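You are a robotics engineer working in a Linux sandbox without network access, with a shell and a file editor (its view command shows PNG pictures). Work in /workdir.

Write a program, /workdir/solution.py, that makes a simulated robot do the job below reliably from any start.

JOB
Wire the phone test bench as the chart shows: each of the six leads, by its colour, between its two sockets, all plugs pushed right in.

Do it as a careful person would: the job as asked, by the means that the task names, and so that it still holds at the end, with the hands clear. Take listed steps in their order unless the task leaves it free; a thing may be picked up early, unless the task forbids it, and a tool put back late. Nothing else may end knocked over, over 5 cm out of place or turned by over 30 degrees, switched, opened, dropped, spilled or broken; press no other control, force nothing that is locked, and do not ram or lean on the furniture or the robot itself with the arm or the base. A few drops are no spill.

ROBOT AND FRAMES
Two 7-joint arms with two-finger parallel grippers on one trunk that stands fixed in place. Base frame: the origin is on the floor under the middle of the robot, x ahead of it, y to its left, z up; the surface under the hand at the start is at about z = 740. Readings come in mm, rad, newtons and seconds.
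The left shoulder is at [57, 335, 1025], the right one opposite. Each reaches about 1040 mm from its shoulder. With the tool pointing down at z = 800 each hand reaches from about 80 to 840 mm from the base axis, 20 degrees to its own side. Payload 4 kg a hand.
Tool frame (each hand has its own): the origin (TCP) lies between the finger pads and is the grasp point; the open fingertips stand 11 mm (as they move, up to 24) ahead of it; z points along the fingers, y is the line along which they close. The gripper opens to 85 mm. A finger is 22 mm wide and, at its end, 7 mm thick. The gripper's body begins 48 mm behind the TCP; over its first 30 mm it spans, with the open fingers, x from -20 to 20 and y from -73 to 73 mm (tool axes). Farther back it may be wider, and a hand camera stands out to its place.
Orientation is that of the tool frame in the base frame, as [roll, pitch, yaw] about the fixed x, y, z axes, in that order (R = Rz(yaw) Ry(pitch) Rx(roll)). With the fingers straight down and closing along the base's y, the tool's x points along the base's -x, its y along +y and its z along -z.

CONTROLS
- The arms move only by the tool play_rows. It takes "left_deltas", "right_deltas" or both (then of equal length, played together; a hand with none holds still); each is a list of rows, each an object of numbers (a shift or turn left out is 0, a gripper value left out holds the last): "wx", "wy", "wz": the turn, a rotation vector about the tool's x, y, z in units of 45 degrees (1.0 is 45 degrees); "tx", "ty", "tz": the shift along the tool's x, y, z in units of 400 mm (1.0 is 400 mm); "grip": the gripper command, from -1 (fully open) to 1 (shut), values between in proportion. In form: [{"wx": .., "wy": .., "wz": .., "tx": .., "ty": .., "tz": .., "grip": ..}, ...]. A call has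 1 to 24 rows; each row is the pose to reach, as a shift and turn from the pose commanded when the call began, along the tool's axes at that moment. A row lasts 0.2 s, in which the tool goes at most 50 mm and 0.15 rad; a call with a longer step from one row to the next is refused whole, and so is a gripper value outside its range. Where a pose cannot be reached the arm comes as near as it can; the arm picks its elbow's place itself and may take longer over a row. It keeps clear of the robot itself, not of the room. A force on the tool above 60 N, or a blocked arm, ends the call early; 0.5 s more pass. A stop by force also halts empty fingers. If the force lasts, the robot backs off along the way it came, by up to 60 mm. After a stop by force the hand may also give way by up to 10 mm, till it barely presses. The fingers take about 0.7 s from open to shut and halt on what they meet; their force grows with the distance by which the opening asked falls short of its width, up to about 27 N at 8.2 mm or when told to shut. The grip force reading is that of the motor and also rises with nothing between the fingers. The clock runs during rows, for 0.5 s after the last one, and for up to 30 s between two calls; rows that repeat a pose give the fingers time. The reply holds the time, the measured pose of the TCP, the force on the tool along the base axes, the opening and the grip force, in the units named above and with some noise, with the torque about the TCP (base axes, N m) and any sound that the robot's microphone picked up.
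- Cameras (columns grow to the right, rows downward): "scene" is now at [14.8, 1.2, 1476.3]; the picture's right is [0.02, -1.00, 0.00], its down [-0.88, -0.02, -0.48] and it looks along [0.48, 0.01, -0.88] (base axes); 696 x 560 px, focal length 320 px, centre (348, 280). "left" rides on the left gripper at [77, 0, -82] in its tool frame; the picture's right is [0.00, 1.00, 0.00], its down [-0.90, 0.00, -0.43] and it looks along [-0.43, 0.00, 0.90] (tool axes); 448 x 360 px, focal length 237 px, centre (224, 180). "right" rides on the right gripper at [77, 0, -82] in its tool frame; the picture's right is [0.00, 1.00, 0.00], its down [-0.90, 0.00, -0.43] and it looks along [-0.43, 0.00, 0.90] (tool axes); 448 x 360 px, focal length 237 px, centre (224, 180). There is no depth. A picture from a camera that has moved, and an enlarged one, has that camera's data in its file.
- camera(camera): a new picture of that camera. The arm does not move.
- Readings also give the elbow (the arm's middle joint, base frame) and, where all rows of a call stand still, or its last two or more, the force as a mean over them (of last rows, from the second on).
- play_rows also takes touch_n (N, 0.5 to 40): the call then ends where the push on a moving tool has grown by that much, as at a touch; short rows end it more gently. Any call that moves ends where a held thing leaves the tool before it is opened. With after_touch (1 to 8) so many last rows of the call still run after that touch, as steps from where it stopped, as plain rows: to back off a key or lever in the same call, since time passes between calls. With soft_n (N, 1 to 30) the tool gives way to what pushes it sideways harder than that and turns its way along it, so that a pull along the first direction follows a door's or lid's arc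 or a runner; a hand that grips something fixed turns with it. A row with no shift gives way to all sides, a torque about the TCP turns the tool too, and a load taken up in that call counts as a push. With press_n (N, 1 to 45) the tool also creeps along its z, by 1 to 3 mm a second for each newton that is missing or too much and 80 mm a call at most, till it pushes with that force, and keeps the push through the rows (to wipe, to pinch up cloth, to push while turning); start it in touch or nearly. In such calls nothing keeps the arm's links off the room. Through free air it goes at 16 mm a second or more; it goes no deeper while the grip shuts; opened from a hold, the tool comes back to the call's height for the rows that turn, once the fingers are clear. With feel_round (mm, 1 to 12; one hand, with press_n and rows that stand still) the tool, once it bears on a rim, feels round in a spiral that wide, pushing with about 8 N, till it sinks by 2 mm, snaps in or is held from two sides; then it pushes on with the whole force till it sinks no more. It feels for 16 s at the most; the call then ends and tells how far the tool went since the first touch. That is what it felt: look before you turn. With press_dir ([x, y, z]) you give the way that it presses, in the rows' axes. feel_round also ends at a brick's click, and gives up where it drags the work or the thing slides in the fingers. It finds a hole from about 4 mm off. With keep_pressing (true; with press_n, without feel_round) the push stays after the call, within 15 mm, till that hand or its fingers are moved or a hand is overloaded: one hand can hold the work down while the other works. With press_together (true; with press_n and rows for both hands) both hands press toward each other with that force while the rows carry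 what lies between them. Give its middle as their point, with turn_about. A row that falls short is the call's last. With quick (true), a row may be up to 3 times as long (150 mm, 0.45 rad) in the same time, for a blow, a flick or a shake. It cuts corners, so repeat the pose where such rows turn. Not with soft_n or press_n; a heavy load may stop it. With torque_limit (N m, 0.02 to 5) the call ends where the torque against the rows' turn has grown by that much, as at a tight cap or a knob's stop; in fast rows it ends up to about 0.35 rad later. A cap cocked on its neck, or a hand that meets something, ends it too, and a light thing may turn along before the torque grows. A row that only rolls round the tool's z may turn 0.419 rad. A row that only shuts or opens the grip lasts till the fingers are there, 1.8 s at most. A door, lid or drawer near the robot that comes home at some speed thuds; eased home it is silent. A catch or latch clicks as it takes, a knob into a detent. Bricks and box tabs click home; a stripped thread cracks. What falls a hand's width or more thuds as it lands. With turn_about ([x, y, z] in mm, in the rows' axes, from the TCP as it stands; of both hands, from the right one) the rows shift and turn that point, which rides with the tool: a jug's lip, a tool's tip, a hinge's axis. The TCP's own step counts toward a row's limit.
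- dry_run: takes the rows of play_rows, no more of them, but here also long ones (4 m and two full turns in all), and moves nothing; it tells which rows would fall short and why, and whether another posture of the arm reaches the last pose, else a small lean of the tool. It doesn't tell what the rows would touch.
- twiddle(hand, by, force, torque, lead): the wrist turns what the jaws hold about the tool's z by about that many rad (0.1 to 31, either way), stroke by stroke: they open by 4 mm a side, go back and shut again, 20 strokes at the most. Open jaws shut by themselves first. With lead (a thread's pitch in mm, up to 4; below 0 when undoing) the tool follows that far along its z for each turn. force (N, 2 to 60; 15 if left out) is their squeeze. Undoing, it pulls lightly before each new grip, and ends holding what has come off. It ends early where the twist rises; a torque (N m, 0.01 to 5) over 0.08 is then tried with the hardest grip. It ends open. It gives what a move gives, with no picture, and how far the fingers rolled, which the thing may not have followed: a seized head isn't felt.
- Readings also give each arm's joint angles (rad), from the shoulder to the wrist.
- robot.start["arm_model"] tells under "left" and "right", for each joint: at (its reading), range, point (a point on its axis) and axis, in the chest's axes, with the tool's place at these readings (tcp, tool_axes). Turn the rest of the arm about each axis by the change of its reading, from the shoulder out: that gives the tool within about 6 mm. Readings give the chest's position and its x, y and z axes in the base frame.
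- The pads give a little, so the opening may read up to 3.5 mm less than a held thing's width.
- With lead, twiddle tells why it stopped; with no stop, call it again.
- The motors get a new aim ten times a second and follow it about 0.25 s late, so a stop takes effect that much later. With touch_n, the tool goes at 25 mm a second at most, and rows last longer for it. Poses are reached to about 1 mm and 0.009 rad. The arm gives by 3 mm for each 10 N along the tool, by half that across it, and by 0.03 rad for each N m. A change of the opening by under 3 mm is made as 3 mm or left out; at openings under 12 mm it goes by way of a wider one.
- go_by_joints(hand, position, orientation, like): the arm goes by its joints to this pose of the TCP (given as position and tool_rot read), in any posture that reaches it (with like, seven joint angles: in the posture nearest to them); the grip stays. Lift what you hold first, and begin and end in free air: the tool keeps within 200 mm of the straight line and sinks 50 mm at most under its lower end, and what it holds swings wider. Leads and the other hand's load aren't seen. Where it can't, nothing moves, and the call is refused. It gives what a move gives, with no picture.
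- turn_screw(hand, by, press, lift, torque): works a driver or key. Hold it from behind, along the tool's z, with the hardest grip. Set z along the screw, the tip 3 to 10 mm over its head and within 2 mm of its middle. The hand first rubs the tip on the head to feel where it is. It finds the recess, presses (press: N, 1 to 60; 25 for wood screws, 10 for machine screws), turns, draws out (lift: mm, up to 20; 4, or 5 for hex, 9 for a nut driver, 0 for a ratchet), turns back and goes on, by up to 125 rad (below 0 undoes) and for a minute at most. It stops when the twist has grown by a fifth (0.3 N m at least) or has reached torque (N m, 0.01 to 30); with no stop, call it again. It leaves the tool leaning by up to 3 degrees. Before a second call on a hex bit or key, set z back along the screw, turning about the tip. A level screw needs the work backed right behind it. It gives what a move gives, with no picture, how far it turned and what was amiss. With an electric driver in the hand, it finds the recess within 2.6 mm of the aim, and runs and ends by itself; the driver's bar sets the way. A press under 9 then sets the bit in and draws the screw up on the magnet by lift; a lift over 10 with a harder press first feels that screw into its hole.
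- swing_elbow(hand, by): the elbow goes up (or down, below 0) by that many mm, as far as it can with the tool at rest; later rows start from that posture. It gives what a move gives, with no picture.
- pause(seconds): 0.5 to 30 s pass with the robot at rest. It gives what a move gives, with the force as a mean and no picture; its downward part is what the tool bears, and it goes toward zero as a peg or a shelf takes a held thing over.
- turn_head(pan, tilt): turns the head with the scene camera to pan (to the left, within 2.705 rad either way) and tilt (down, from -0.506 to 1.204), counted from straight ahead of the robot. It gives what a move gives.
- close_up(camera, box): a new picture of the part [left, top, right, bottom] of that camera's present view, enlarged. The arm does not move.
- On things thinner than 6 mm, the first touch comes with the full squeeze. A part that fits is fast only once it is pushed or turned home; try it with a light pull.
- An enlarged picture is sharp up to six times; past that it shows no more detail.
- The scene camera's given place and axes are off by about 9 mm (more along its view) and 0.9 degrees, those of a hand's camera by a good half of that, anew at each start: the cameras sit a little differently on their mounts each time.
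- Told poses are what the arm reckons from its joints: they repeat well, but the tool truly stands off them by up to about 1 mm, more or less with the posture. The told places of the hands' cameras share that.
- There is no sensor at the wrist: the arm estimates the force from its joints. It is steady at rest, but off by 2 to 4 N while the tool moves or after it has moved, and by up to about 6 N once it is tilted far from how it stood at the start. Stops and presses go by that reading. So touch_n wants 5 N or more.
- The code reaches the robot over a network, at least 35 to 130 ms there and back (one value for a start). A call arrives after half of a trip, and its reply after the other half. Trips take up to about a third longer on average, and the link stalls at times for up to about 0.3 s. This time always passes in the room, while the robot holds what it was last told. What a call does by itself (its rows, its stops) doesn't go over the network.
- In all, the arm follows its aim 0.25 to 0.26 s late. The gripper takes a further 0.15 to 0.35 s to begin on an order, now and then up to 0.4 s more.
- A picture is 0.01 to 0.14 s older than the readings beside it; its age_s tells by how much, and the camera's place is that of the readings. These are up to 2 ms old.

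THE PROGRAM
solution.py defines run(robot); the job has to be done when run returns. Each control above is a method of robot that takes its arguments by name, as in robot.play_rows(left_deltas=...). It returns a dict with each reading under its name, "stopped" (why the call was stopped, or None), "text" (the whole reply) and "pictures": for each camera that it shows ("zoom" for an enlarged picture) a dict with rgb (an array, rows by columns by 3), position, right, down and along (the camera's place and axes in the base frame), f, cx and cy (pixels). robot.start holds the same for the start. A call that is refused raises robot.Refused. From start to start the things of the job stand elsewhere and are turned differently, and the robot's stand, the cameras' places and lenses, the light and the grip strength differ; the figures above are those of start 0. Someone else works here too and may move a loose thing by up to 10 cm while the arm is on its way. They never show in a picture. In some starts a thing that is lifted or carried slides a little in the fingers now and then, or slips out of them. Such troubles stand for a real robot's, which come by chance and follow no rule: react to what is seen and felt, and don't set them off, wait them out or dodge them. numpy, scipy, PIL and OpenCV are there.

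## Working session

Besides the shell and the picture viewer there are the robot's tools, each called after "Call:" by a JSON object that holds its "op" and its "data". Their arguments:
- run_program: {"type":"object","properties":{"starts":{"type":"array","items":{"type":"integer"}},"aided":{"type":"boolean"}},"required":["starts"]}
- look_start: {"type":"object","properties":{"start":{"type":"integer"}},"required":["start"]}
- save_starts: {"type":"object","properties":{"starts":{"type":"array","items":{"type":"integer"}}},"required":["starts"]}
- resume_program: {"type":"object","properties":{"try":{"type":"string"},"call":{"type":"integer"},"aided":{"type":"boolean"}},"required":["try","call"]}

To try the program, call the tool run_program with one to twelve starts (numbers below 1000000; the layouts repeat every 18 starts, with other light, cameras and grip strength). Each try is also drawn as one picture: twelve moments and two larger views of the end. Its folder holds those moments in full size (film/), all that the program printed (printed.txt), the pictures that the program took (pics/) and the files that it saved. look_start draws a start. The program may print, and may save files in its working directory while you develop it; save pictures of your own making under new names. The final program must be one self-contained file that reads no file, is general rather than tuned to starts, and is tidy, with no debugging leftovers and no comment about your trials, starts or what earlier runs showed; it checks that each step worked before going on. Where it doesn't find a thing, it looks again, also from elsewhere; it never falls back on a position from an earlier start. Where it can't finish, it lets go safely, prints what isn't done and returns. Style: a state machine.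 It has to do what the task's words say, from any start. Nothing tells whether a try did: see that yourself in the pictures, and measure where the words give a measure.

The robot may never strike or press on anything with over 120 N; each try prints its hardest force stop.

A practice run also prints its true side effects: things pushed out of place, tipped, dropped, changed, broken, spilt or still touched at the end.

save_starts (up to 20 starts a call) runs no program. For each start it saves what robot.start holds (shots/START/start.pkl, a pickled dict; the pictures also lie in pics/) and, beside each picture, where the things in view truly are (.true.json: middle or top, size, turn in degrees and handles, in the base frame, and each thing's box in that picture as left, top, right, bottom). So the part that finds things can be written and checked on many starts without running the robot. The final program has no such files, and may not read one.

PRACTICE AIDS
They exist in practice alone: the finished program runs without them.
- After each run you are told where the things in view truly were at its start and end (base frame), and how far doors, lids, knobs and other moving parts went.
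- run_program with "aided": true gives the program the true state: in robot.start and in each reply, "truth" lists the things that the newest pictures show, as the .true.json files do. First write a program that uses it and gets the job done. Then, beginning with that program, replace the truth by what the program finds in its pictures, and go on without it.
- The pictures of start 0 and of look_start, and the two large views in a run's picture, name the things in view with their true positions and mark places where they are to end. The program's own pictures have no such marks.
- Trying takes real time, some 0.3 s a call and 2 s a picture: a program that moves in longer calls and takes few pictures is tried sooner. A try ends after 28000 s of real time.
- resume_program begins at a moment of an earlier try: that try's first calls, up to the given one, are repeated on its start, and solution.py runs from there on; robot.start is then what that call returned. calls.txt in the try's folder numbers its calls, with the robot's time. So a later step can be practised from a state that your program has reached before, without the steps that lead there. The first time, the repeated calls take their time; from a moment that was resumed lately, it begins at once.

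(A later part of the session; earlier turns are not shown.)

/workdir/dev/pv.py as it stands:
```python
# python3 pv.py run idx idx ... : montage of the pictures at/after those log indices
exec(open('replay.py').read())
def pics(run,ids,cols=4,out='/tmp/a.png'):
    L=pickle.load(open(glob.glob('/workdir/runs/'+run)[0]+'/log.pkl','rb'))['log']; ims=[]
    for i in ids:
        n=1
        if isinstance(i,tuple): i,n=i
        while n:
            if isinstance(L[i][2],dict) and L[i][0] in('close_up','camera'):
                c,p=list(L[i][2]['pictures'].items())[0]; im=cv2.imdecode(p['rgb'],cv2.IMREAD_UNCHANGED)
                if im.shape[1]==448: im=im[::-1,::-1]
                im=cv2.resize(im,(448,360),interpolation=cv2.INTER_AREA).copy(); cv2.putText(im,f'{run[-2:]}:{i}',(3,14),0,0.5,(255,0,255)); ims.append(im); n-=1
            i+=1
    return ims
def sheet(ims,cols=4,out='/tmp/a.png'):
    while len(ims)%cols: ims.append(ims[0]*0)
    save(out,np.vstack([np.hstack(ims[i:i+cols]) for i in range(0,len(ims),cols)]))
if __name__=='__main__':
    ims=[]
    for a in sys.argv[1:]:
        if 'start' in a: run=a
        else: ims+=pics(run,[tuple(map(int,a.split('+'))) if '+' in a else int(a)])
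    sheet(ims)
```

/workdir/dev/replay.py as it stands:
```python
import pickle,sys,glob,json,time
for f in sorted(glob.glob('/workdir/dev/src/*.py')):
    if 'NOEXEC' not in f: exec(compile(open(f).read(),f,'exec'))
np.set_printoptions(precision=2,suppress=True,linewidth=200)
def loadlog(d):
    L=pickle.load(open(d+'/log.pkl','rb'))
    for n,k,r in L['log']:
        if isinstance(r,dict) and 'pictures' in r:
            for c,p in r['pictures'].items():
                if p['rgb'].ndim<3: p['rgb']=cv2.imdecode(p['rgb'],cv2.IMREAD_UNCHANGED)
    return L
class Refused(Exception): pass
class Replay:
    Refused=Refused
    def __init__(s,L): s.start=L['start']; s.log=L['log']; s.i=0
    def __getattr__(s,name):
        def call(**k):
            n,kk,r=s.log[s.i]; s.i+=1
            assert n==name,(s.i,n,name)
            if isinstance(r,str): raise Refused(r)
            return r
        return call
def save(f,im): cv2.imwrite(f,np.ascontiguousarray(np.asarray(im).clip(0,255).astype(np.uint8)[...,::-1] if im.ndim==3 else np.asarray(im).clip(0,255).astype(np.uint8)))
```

```bash
cd /workdir/dev && grep -n "" ../runs/023_start68/notes.txt | sed -n '300,340p' | cut -c1-220; python3 pv.py 023_start68 659+12 
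```

```text
300:  poke 6.5 4.76 [-2.3 -2.   7. ]
301:  found 0 0.0 0.2
302:  push 1.0 [-5.1  -0.26  0.22] [-0.9 -1.5  9.1] False
303:  push -0.5 [-4.78 -0.14  0.24] [-1.4 -0.8 11.5] False
304:  push -2.0 [-4.31 -0.1   0.18] [-1.8 -0.7 13.2] False
305:  push -3.5 [-0.02 -0.36 -0.15] [ 0.6 -0.4  8. ] True
306:  push -5.0 [-0.04 -0.36 -0.18] [-0.3 -0.2 10.2] True
307:  push -6.5 [ 0.02 -0.31 -0.17] [-1.2 -0.2 14.3] True
308:  withdraw [-0.45  0.54  0.71] None [-0.1 -0.8  2.7]
309:plugs {}
310:== black phone minus left 45 1.4 [-225.83 -232.07    5.5 ] -90 floor 0.8 call 614 1093.9
311:  fine [-225.41 -231.88    4.08] [-0.    0.05  1.  ] 0.71 moved [ 0.42  0.19 -1.42] flat 4.1310281333626335 0.71
312:  grip 45 1.4 11.2 [-0.62 -0.43 -0.  ] 0.95 None [ 4.79  0.   34.29]
313:  free [-192.7   283.15    5.5 ] [101, 117, 122] [True, True, True]
314:  hold [ 0.96 -0.67 -0.02  0.05 -0.01  0.06] 0 11.2 [-1.   0.6  1.2]
315:  hold [-0.04 -0.13 -0.04  0.09  0.01  0.24] 0 11.2 [-1.9  0.4  2.3]
316:  socket [ 0.1 -0.2  0. ] 0.95
317:  rim -0.41 [-1.8  1.3  7.6]
318:  poke 4.0 3.18 [-3.5  1.   3.2]
319:  poke 6.5 4.44 [-4.   1.2  5.8]
320:  found 0 0.0 -0.7
321:  push 1.0 [-5.72 -0.1   0.12] [-3.3  2.6  7.3] False
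322:  push -0.5 [-5.46 -0.05  0.06] [-4.   3.1  8.6] False
323:  push -2.0 [-5.11  0.02 -0.09] [-4.1  3.5  9.7] False
324:  push -3.5 [-4.85  0.1  -0.25] [-4.5  3.5 10.9] False
325:  push -5.0 [-4.61  0.13  0.07] [-3.5  2.1 11.9] False
326:  push -6.5 [-4.15  0.09  0.01] [-4.   2.6 14.1] False
327:  push -8.0 [-3.35 -0.01 -0.09] [-1.5  1.1 11.2] False
328:  push -9.5 [ 0.19 -0.04 -0.23] [-1.8  1.6 12.5] True
329:  push -11.0 [ 0.15 -0.08 -0.29] [-2.7  2.3 15.1] True
330:  withdraw [-0.71 -0.    0.71] None [-2.4  0.4  0.4]
331:plugs {'black': [[-206.0, 272.0, 6.0, 110, 0.81]]}
332:== black supply minus right 45 1.7 [-205.58  272.32    5.5 ] 110 floor 0.8 call 659 1178.6
333:  fine [-205.25  270.66    7.63] [0.02 0.49 0.87] 0.66 moved [ 0.33 -1.65  2.13] flat 7.222078502523118 0.63
334:  grip 45 1.7 12.7 [ 0.31 -0.57 -0.  ] 0.5 None [ 6.15 -0.   33.35]
335:  hold [-1.78  0.01 -0.02 -0.02 -0.01 -0.05] 0 12.7 [-0.6 -1.4  0.1]
336:  hold [-0.    0.16 -0.    0.02 -0.    0.05] 0 12.7 [0.4 0.7 3.1]
337:  socket [-0.85 -0.22  0.  ] 0.96
338:  rim 1.47 [ 0.8 -0.8  6.9]
339:  poke 4.0 0.1 [ 0.2 -1.7  7.4]
340:  poke 4.0 0.34 [-0.5 -1.5  6.1]
```

View /tmp/a.png

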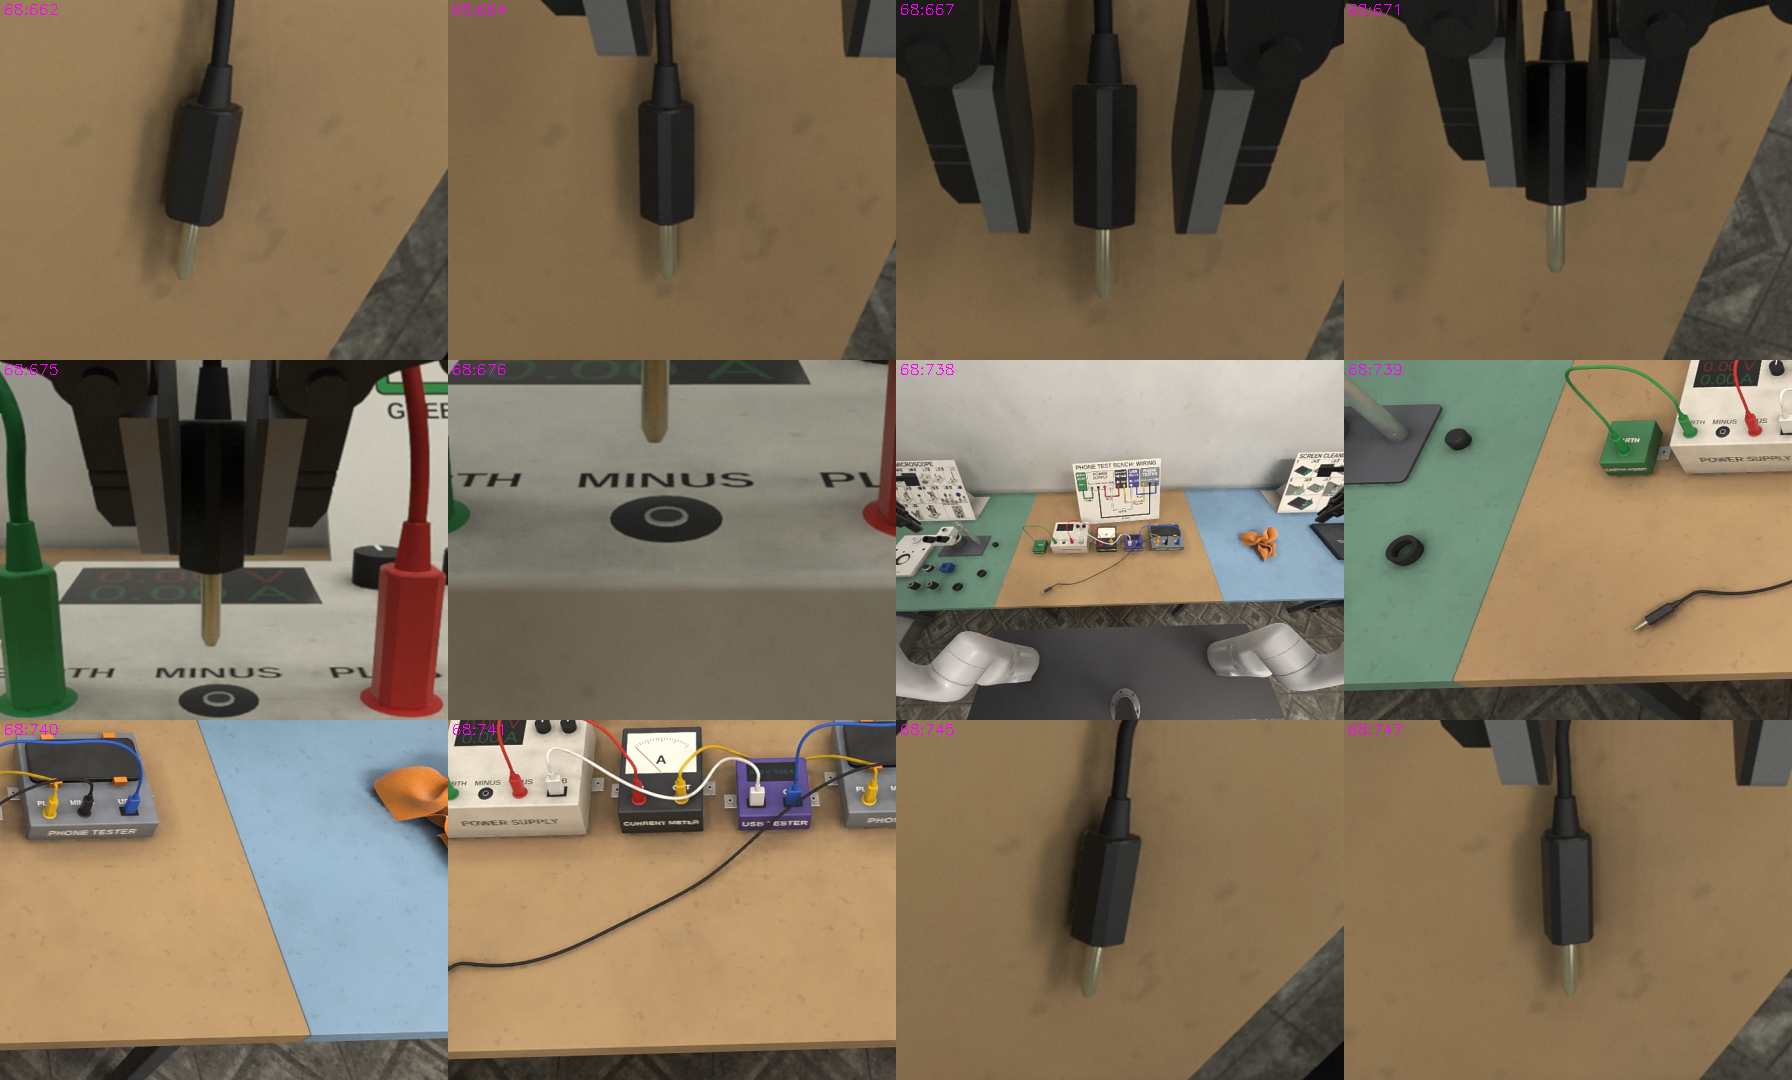

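```bash
cd /workdir/dev && cat t13.py; cat replay.py | head -70; python3 t13.py ../runs/023_start68 672 730 | cut -c1-170; cat src/40_plugs.py
```

```text
exec(open('replay.py').read())
L=loadlog(sys.argv[1]); a,b=int(sys.argv[2]),int(sys.argv[3])
prev=None
for i,(n,k,r) in enumerate(L['log']):
    if a<=i<=b and n=='play_rows':
        h='left' if 'left_deltas' in k else 'right'
        row=k[h+'_deltas'][-1]; R=Rotation.from_euler('xyz',r[h+'_tool_rot']).as_matrix()
        print(i,len(k[h+'_deltas']),R@np.array([row['tx'],row['ty'],row['tz']])*400,np.array(r[h+'_position']),np.degrees(r[h+'_tool_rot']),np.array(r[h+'_wrist_force']),np.array(r[h+'_wrist_torque']),r['clock'])
import pickle,sys,glob,json,time
for f in sorted(glob.glob('/workdir/dev/src/*.py')):
    if 'NOEXEC' not in f: exec(compile(open(f).read(),f,'exec'))
np.set_printoptions(precision=2,suppress=True,linewidth=200)
def loadlog(d):
    L=pickle.load(open(d+'/log.pkl','rb'))
    for n,k,r in L['log']:
        if isinstance(r,dict) and 'pictures' in r:
            for c,p in r['pictures'].items():
                if p['rgb'].ndim<3: p['rgb']=cv2.imdecode(p['rgb'],cv2.IMREAD_UNCHANGED)
    return L
class Refused(Exception): pass
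class Replay:
    Refused=Refused
    def __init__(s,L): s.start=L['start']; s.log=L['log']; s.i=0
    def __getattr__(s,name):
        def call(**k):
            n,kk,r=s.log[s.i]; s.i+=1
            assert n==name,(s.i,n,name)
            if isinstance(r,str): raise Refused(r)
            return r
        return call
def save(f,im): cv2.imwrite(f,np.ascontiguousarray(np.asarray(im).clip(0,255).astype(np.uint8)[...,::-1] if im.ndim==3 else np.asarray(im).clip(0,255).astype(np.uint8)))
672 13 [35.09 53.06 61.56] [387.1 276.8 862.2] [-179.91    0.06  144.39] [-0.4  0.   0.9] [-0.06 -0.01  0.11] 1205.3
673 13 [50.26 27.23 50.22] [460.6 257.6 861.9] [179.79  44.92 179.91] [ 1.1 -0.2  1.5] [ 0.22  0.23 -0.07] 1209.1
674 6 [29.64 -0.01 -1.28] [490.8 258.  860.7] [179.74  44.92 179.79] [0.4 0.7 3.1] [ 0.03  0.4  -0.11] 1211.3
677 2 [-0.01 -3.59 -5.16] [490.7 254.  854.9] [179.79  44.92 179.91] [0.9 0.1 3.2] [0.16 0.51 0.04] 1212.7
678 7 [-0.01  0.02 -7.  ] [490.6 254.1 848.9] [179.74  44.92 179.79] [1.5 0.2 3.1] [0.18 0.51 0.03] 1214.7
679 4 [ 0.01  0.01 -2.5 ] [490.5 254.2 848.8] [179.68  45.21 179.74] [ 0.8 -0.8  6.9] [ 0.12  0.46 -0.01] 1216.2
680 2 [ 0.01 -0.02  5.47] [490.4 254.  851.7] [179.68  44.92 179.79] [1.6 0.2 2.4] [ 0.16  0.5  -0.12] 1217.2
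681 3 [0.64 4.   0.01] [491.5 258.3 851.6] [179.68  44.92 179.79] [ 1.  -0.2  2.2] [ 0.21  0.33 -0.01] 1218.5
682 7 [ 0.02  0.03 -6.5 ] [491.6 258.6 848.7] [179.68  45.21 179.68] [ 0.2 -1.7  7.4] [0.13 0.33 0.04] 1220.5
683 3 [ 0.01 -0.03  6.5 ] [491.1 258.2 850.9] [179.68  44.92 179.79] [ 1.2 -0.3  1.8] [0.25 0.32 0.  ] 1221.8
684 2 [ 1.5  0.  -0. ] [492.7 258.4 851.8] [179.68  44.92 179.79] [ 0.9 -0.5  2.1] [0.23 0.34 0.02] 1222.8
685 7 [ 0.01  0.03 -6.5 ] [492.5 258.7 848.5] [179.68  45.09 179.68] [-0.5 -1.5  6.1] [0.24 0.21 0.08] 1224.9
686 3 [ 0.01 -0.03  6.5 ] [493.1 258.5 851.5] [179.68  44.92 179.79] [-0.1 -0.3  1.5] [ 0.22  0.14 -0.02] 1226.1
687 2 [-3. -0.  0.] [490.1 258.4 851.8] [179.68  44.92 179.79] [ 0.8 -0.2  1.9] [ 0.29  0.28 -0.01] 1227.2
688 7 [ 0.02  0.03 -6.5 ] [489.9 258.6 848.7] [179.68  45.21 179.68] [-0.5 -1.5  7.4] [0.18 0.26 0.  ] 1229.2
689 3 [ 0.02 -0.03  6.5 ] [489.7 258.5 851.6] [179.68  44.86 179.79] [ 1.4 -0.7  1.4] [0.29 0.3  0.  ] 1230.5
690 3 [ 4.5   0.   -0.01] [494.9 258.5 851.9] [179.68  44.86 179.79] [ 1.4 -0.6  0.4] [0.19 0.22 0.01] 1231.7
691 7 [ 0.02  0.03 -6.5 ] [494.8 258.7 848.6] [179.68  45.21 179.68] [ 0.4 -1.7  6.4] [0.15 0.27 0.05] 1233.8
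692 3 [ 0.01 -0.03  6.5 ] [494.6 258.3 851.2] [179.68  44.92 179.79] [ 1.4 -0.9  1. ] [0.27 0.3  0.  ] 1235.0
693 3 [-6.   -0.    0.01] [488.3 258.2 852. ] [179.68  44.92 179.79] [ 1.6 -0.6  1.5] [0.34 0.27 0.04] 1236.2
694 7 [ 0.01  0.03 -6.5 ] [488.1 258.5 848.6] [179.68  45.09 179.68] [ 1.3 -1.9  5.7] [0.3  0.32 0.11] 1238.3
695 3 [ 0.01 -0.03  6.5 ] [487.9 258.2 851.5] [179.68  44.92 179.79] [ 1.5 -0.9  1.2] [0.32 0.35 0.  ] 1239.5
696 2 [ 3.8  -0.9  -0.01] [492.1 257.5 851.6] [179.68  44.92 179.79] [ 1.9 -0.6  1.3] [0.19 0.36 0.02] 1240.6
697 7 [ 0.02  0.03 -6.5 ] [491.9 257.7 848.6] [179.68  45.21 179.68] [ 0.6 -2.5  7. ] [0.16 0.33 0.07] 1242.6
698 3 [ 0.01 -0.03  6.5 ] [492.4 257.4 851.2] [179.68  44.92 179.79] [ 1.9 -1.   1.3] [0.22 0.36 0.05] 1243.9
699 2 [-0.    1.8   0.01] [492.  259.8 851.3] [179.68  44.92 179.79] [ 1.9 -1.6  1.2] [0.29 0.3  0.09] 1244.9
700 7 [ 0.02  0.03 -6.5 ] [492.  259.8 848.5] [179.68  45.15 179.68] [ 1.4 -1.9  5.7] [0.19 0.32 0.07] 1247.0
701 3 [ 0.01 -0.02  6.5 ] [491.9 259.8 851.7] [179.74  44.92 179.79] [ 2.1 -1.3  1.4] [0.29 0.32 0.08] 1248.2
702 2 [-1.6 -1.8 -0. ] [491.2 257.5 851.8] [179.74  44.92 179.79] [ 1.7 -1.3  1.2] [0.29 0.29 0.11] 1249.3
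703 7 [ 0.01  0.02 -6.5 ] [490.7 257.9 848.3] [179.74  45.09 179.68] [-0.1 -2.2  6.6] [0.19 0.23 0.15] 1251.3
704 4 [ 0.48  0.4  -2.5 ] [491.  258.  848.1] [179.62  45.38 179.62] [-0.4 -2.8  9.7] [0.15 0.2  0.13] 1252.7
705 3 [ 0.02 -0.04  9.  ] [490.8 257.4 851.7] [179.68  44.86 179.79] [1.2 0.3 1.9] [ 0.08  0.28 -0.11] 1254.0
706 2 [-0.47  1.41  0.01] [490.7 259.5 851.8] [179.68  44.86 179.79] [ 0.8 -0.4  1.5] [0.15 0.14 0.02] 1255.2
707 7 [ 0.01  0.03 -6.5 ] [490.7 259.6 848.4] [179.68  45.09 179.68] [-0.3 -0.9  5.4] [0.02 0.09 0.01] 1257.3
708 4 [ 0.48  0.33 -2.5 ] [491.4 259.8 848.3] [179.62  45.38 179.62] [-1.  -1.7  8.8] [-0.02  0.05 -0.02] 1258.7
709 3 [ 0.02 -0.04  9.  ] [491.1 259.5 851.4] [179.68  44.86 179.79] [ 0.3 -0.6  1.1] [ 0.15  0.15 -0.02] 1260.0
710 2 [ 2.63 -2.12 -0.01] [493.5 257.6 851.9] [179.68  44.86 179.79] [ 0.  -0.5  1.1] [ 0.12  0.12 -0.05] 1261.0
711 7 [ 0.01  0.03 -6.5 ] [494.  257.8 848.6] [179.68  45.09 179.68] [-0.1 -1.2  5.8] [ 0.07  0.24 -0.05] 1263.0
712 3 [ 0.01 -0.02  6.5 ] [493.7 257.1 851.3] [179.74  44.92 179.79] [ 0.5 -0.5  1.8] [ 0.2   0.27 -0.07] 1264.3
713 2 [0.   1.8  0.01] [493.8 259.2 851.2] [179.74  44.92 179.79] [ 0.7 -1.1  2.6] [ 0.25  0.27 -0.03] 1265.3
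714 7 [ 0.01  0.03 -6.5 ] [493.7 259.5 848.5] [179.68  45.09 179.68] [-0.3 -1.8  7.2] [0.13 0.32 0.01] 1267.3
715 3 [ 0.01 -0.03  6.5 ] [493.6 259.4 851.5] [179.68  44.92 179.79] [ 0.6 -0.6  2.2] [ 0.16  0.27 -0.06] 1268.6
716 3 [-4.6 -1.8 -0. ] [488.8 257.9 852.1] [179.68  44.92 179.79] [ 1.3 -0.4  2. ] [ 0.21  0.3  -0.05] 1269.8
717 7 [ 0.01  0.03 -6.5 ] [488.9 258.  848.5] [179.68  45.09 179.68] [-0.2 -1.5  6.5] [ 0.14  0.24 -0.01] 1271.9
718 3 [ 0.01 -0.03  6.5 ] [489.  257.7 851.6] [179.68  44.92 179.79] [ 0.1 -0.2  2.1] [ 0.12  0.18 -0.1 ] 1273.1
719 2 [-0.    1.8   0.01] [489.  259.2 851.5] [179.68  44.92 179.79] [0.3 0.1 1.9] [ 0.09  0.08 -0.13] 1274.2
720 7 [ 0.01  0.03 -6.5 ] [489.2 259.3 848.6] [179.68  45.09 179.68] [-1.  -1.4  6.2] [ 0.18  0.08 -0.03] 1276.2
721 3 [ 0.02 -0.02  6.5 ] [488.9 259.2 851.6] [179.74  44.86 179.79] [0.2 0.1 1.5] [ 0.16  0.08 -0.16] 1277.5
722 3 [ 6.8  -0.9  -0.02] [495.9 258.8 851.8] [179.74  44.86 179.79] [-0.3  0.4  1.5] [-0.02  0.09 -0.15] 1278.7
723 7 [ 0.02  0.03 -6.5 ] [496.2 258.6 848.6] [179.62  45.21 179.68] [-0.2 -0.9  6.4] [ 0.03  0.17 -0.06] 1280.7
724 3 [ 0.01 -0.03  6.5 ] [496.1 258.6 851.6] [179.68  44.92 179.79] [0.6 0.1 1.6] [ 0.08  0.18 -0.18] 1282.0
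725 4 [-9.   -0.    0.01] [486.7 258.1 852. ] [179.68  44.92 179.79] [1.3 0.8 2.1] [ 0.05  0.24 -0.22] 1283.5
726 7 [ 0.01  0.02 -6.5 ] [486.7 258.5 848.4] [179.74  45.09 179.74] [-0.1 -0.4  7.2] [-0.06  0.33 -0.15] 1285.5
727 4 [ 0.19  0.12 -2.5 ] [487.2 258.6 848.2] [179.62  45.44 179.62] [-0.6 -1.6 10.3] [-0.05  0.23 -0.13] 1287.0
728 3 [ 0.01 -0.03  9.  ] [487.  258.4 851.4] [179.74  44.92 179.79] [0.4 0.3 2.4] [ 0.1   0.18 -0.17] 1288.2
729 2 [ 3.71 -0.53  9.18] [490.7 257.7 861.3] [179.74  44.92 179.79] [0.7 0.4 2.5] [ 0.06  0.25 -0.23] 1289.4
730 4 [-29.64  -0.02   1.28] [461.1 257.3 861.9] [179.79  44.92 179.91] [ 1.7 -0.6  1.7] [0.32 0.24 0.04] 1290.8
# --------------------------------------------------------------- seeing the plugs

# Colours as they look once the table top is balanced to TABLE_PAINT.
PAINTS = {
    "green": [(68, 157, 86), (25, 75, 32)],
    "red": [(211, 68, 62), (120, 30, 26)],
    "white": [(250, 245, 236), (170, 163, 152)],
    "yellow": [(226, 186, 53), (150, 118, 26)],
    "blue": [(69, 112, 199), (36, 58, 108)],
    "black": [(63, 62, 61), (25, 24, 23)],
    "room": [TABLE_PAINT, (100, 81, 57), (116, 152, 128), (148, 177, 197), (105, 89, 153), (215, 125, 50)],
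}


def likenesses(image, gain):
    """For each lead, how much each pixel has its colour rather than any other (0 to 1)."""
    def features(rgb):
        r, g, b = np.moveaxis(np.log(np.float32(rgb) + 5), -1, 0)
        return np.stack([r - g, b - g, 0.1 * (r + g + b)], -1)

    seen = features(image * np.float32(gain))
    apart = {name: np.sqrt(np.min([((seen - f) ** 2).sum(-1) for f in features(paints)], axis=0))
             for name, paints in PAINTS.items()}
    result = {}
    for colour in CHART:
        other = np.min([d for name, d in apart.items() if name != colour], axis=0)
        result[colour] = np.clip(2 * other / (other + apart[colour] + 0.02) - 0.5, 0, 1)
    return result


def plug_parts(kind):
    """The corners of a plug's three convex parts: body, metal tip and neck."""
    def ring(x, width, height, bevel):
        w, h = width / 2, height / 2
        return [(x, sy * y, sz * z) for y, z in ((w, h - bevel), (w - bevel, h)) for sy in (-1, 1) for sz in (-1, 1)]

    s = SHAPES[kind]
    taper, narrowing, rounding = (3.0, 1.7, 0.29) if kind == "banana" else (1.5, 1.3, 0.05)
    body = [p for x, less in ((0, 1.5), (-0.75, 0), (0.75 - s.length, 0), (-s.length, 1.5))
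            for p in ring(x, s.width - less, s.height - less, s.bevel)]
    tip = [p for x, less in ((0, 0), (s.pin - taper, 0), (s.pin, narrowing))
           for p in ring(x, s.pin_width - less, s.pin_height - less, rounding * (s.pin_height - less))]
    return np.array(body), np.array(tip), np.array(ring(-s.length, 7, 7, 2) + ring(-s.length - NECK, 5, 5, 1.5))


def beyond_hull(points, corners):
    """How far points of a plane lie outside the convex hull of the corners (inside: below 0)."""
    hull = cv2.convexHull(np.float32(corners))[:, 0]
    normals = np.float32(unit((np.roll(hull, -1, 0) - hull)[:, ::-1] * (1, -1)))
    return (np.tensordot(normals, np.float32(points), (1, -1)).T - (normals * hull).sum(1)).T.max(0)


class Sight:
    """One picture, made ready for fitting a plug of one colour."""

    def __init__(self, picture, colour, gain):
        self.picture = picture
        self.tones = cv2.GaussianBlur(np.sqrt(picture.rgb.astype(np.float32)), (0, 0), 0.8)
        self.likeness = likenesses(self.tones ** 2, gain)[colour]

    def outline(self, pose, parts):
        """Points of the body's and the tip's outline: in the plug's frame, their normals, their part."""
        pixels = [self.picture.project(pose.at(part)) for part in parts]
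        spacing = 1.3 / self.picture.mm_per_pixel(pose.p)
        found = []
        for index in (0, 1):
            order = cv2.convexHull(np.float32(pixels[index]), returnPoints=False)[:, 0]
            along = pixels[index][np.roll(order, -1)] - pixels[index][order]
            counts = np.round(np.linalg.norm(along, axis=1) / spacing).astype(int)
            edge = np.repeat(np.arange(len(order)), counts)
            share = ((np.arange(len(edge)) - (np.cumsum(counts) - counts)[edge] + 0.5) / counts[edge])[:, None]
            points = (1 - share) * parts[index][order[edge]] + share * parts[index][np.roll(order, -1)[edge]]
            normals = unit(along[edge][:, ::-1] * (1, -1))
            beyond = self.picture.project(pose.at(points)) + 0.3 * spacing * normals
            keep = np.all((beyond > 3) & (beyond < self.picture.size - 3), axis=1)
            for cover in pixels[:index] + pixels[index + 1:]:
                keep &= beyond_hull(beyond, cover) > 0
            found.append((points[keep], normals[keep], np.full(keep.sum(), index)))
        return [np.concatenate(column) for column in zip(*found)]

    def edges(self, pose, parts, reach):
        """How far outward (mm) the edge is seen from each outline point, how clearly, and the slopes."""
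        points, normals, part = self.outline(pose, parts)
        scale = self.picture.mm_per_pixel(pose.p)
        step = max(0.5 * scale, reach / 24)
        offsets = np.arange(-round(reach / step) - 5, round(reach / step) + 6) * step
        lines = self.picture.project(pose.at(points))[:, None] + normals[:, None] * offsets[:, None] / scale
        if not len(lines):
            return np.zeros(0), np.zeros(0), np.zeros((0, 6)), part
        tones, likeness = sample(self.tones, lines), sample(self.likeness, lines)
        change = np.linalg.norm(tones[:, 6:-4] - tones[:, 4:-6], axis=-1) / min(2 * step / scale, 3)
        inside, outside = likeness[:, :-10], likeness[:, 10:]
        fitting = np.where(part[:, None] == 0, (0.1 + inside) * (1.1 - outside), 0.6)
        strength = np.sqrt(change) * fitting * np.exp(-0.5 * (offsets[5:-5] / (0.7 * reach)) ** 2)
        near = np.abs(np.arange(change.shape[1]) - strength.argmax(1)[:, None]) <= 3
        peak = np.maximum(change * near - 0.6 * (change * near).max(1, keepdims=True), 0) + 1e-9 * near
        clear = np.minimum(strength.max(1) / 0.45, 1)

        camera = self.picture.pose
        local = (pose.at(points) - camera.p) @ camera.R
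        across = np.column_stack([normals, -(normals * local[:, :2]).sum(1) / local[:, 2]]) @ camera.R.T @ pose.R
        return peak @ offsets[5:-5] / peak.sum(1), clear, np.hstack([across, np.cross(points, across)]), part


def slide_seen(sight, kind, pose, roll):
    """How far a plug has slid along its axis: to where its body's ends and its tip show best."""
    shape, body = SHAPES[kind], plug_parts(kind)[0] @ turn(X, roll).T
    xs, slides = np.arange(-shape.length - 10, shape.pin + 14, 0.25), np.arange(-8, 12, 0.25)

    def steps(half_width, height):
        strip = pose.at(level_grid(np.array([xs[0], -half_width, height]), (np.ptp(xs), 2 * half_width), 0.25))
        slopes = ndimage.gaussian_filter1d(sight.picture.sample(strip, sight.tones), 1.5, axis=0, order=1)
        return np.minimum(np.linalg.norm(slopes, axis=-1), 0.35).mean(1)

    top, tip = steps(0.7 * body[:, 1].max(), body[:, 2].max() - 0.7), steps(1.0, 0.0)
    shown = sum(np.interp(slides + x, xs, strip) for x, strip in ((0, top), (-shape.length, top), (shape.pin, tip)))
    return slides[np.argmax(shown - 0.012 * np.abs(slides))]


def cord_seen(sights, pose, x):
    """How much of the lead's colour shows on a plug's axis, about this far along it."""
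    strip = pose.at(level_grid(np.array([x - 1.5, -3, 0]), (3, 6), 0.5))
    return np.mean([cv2.blur(sight.picture.sample(strip, sight.likeness), (4, 1)).max(1) for sight in sights])


def fit_plug(sights, kind, guess, spread, reaches, roll=0.0):
    """Fit a plug's outline to the pictures.

    The spread tells how far it may be from the guess: along its three axes (mm)
    and about them (degrees).  The plug is rolled by some degrees within its frame.
    Returns the pose, and the share of the body's outline that is found again in
    the pictures.
    """
    parts, pose = [part @ turn(X, roll).T for part in plug_parts(kind)], guess
    stiffness = np.diag(1 / np.r_[spread[:3], np.radians(spread[3:])] ** 2)
    for reach in reaches:
        found, clear, slopes, part = (np.concatenate(c) for c in zip(*[s.edges(pose, parts, reach) for s in sights]))
        if len(found) < 8:
            return guess, 0.0
        away = guess.inverse() @ pose
        drift, step = np.r_[away.p, rotation_vector(away.R)], np.zeros(6)
        for tolerance in (0.5, 0.3, 0.2, 0.15):
            weights = clear / (1 + ((found - slopes @ step) / (tolerance * reach)) ** 2) ** 2 / (0.5 * reach) ** 2
            step = np.linalg.solve(slopes.T * weights @ slopes + stiffness,
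                                   slopes.T @ (weights * found) - stiffness @ drift)
        pose = pose @ Pose(step[:3], Rotation.from_rotvec(step[3:]).as_matrix())
    agrees = clear * np.exp(-0.5 * ((found - slopes @ step) / (0.35 * reach)) ** 2)
    return pose, float(agrees[part == 0].sum() / max((part == 0).sum(), 8))
```

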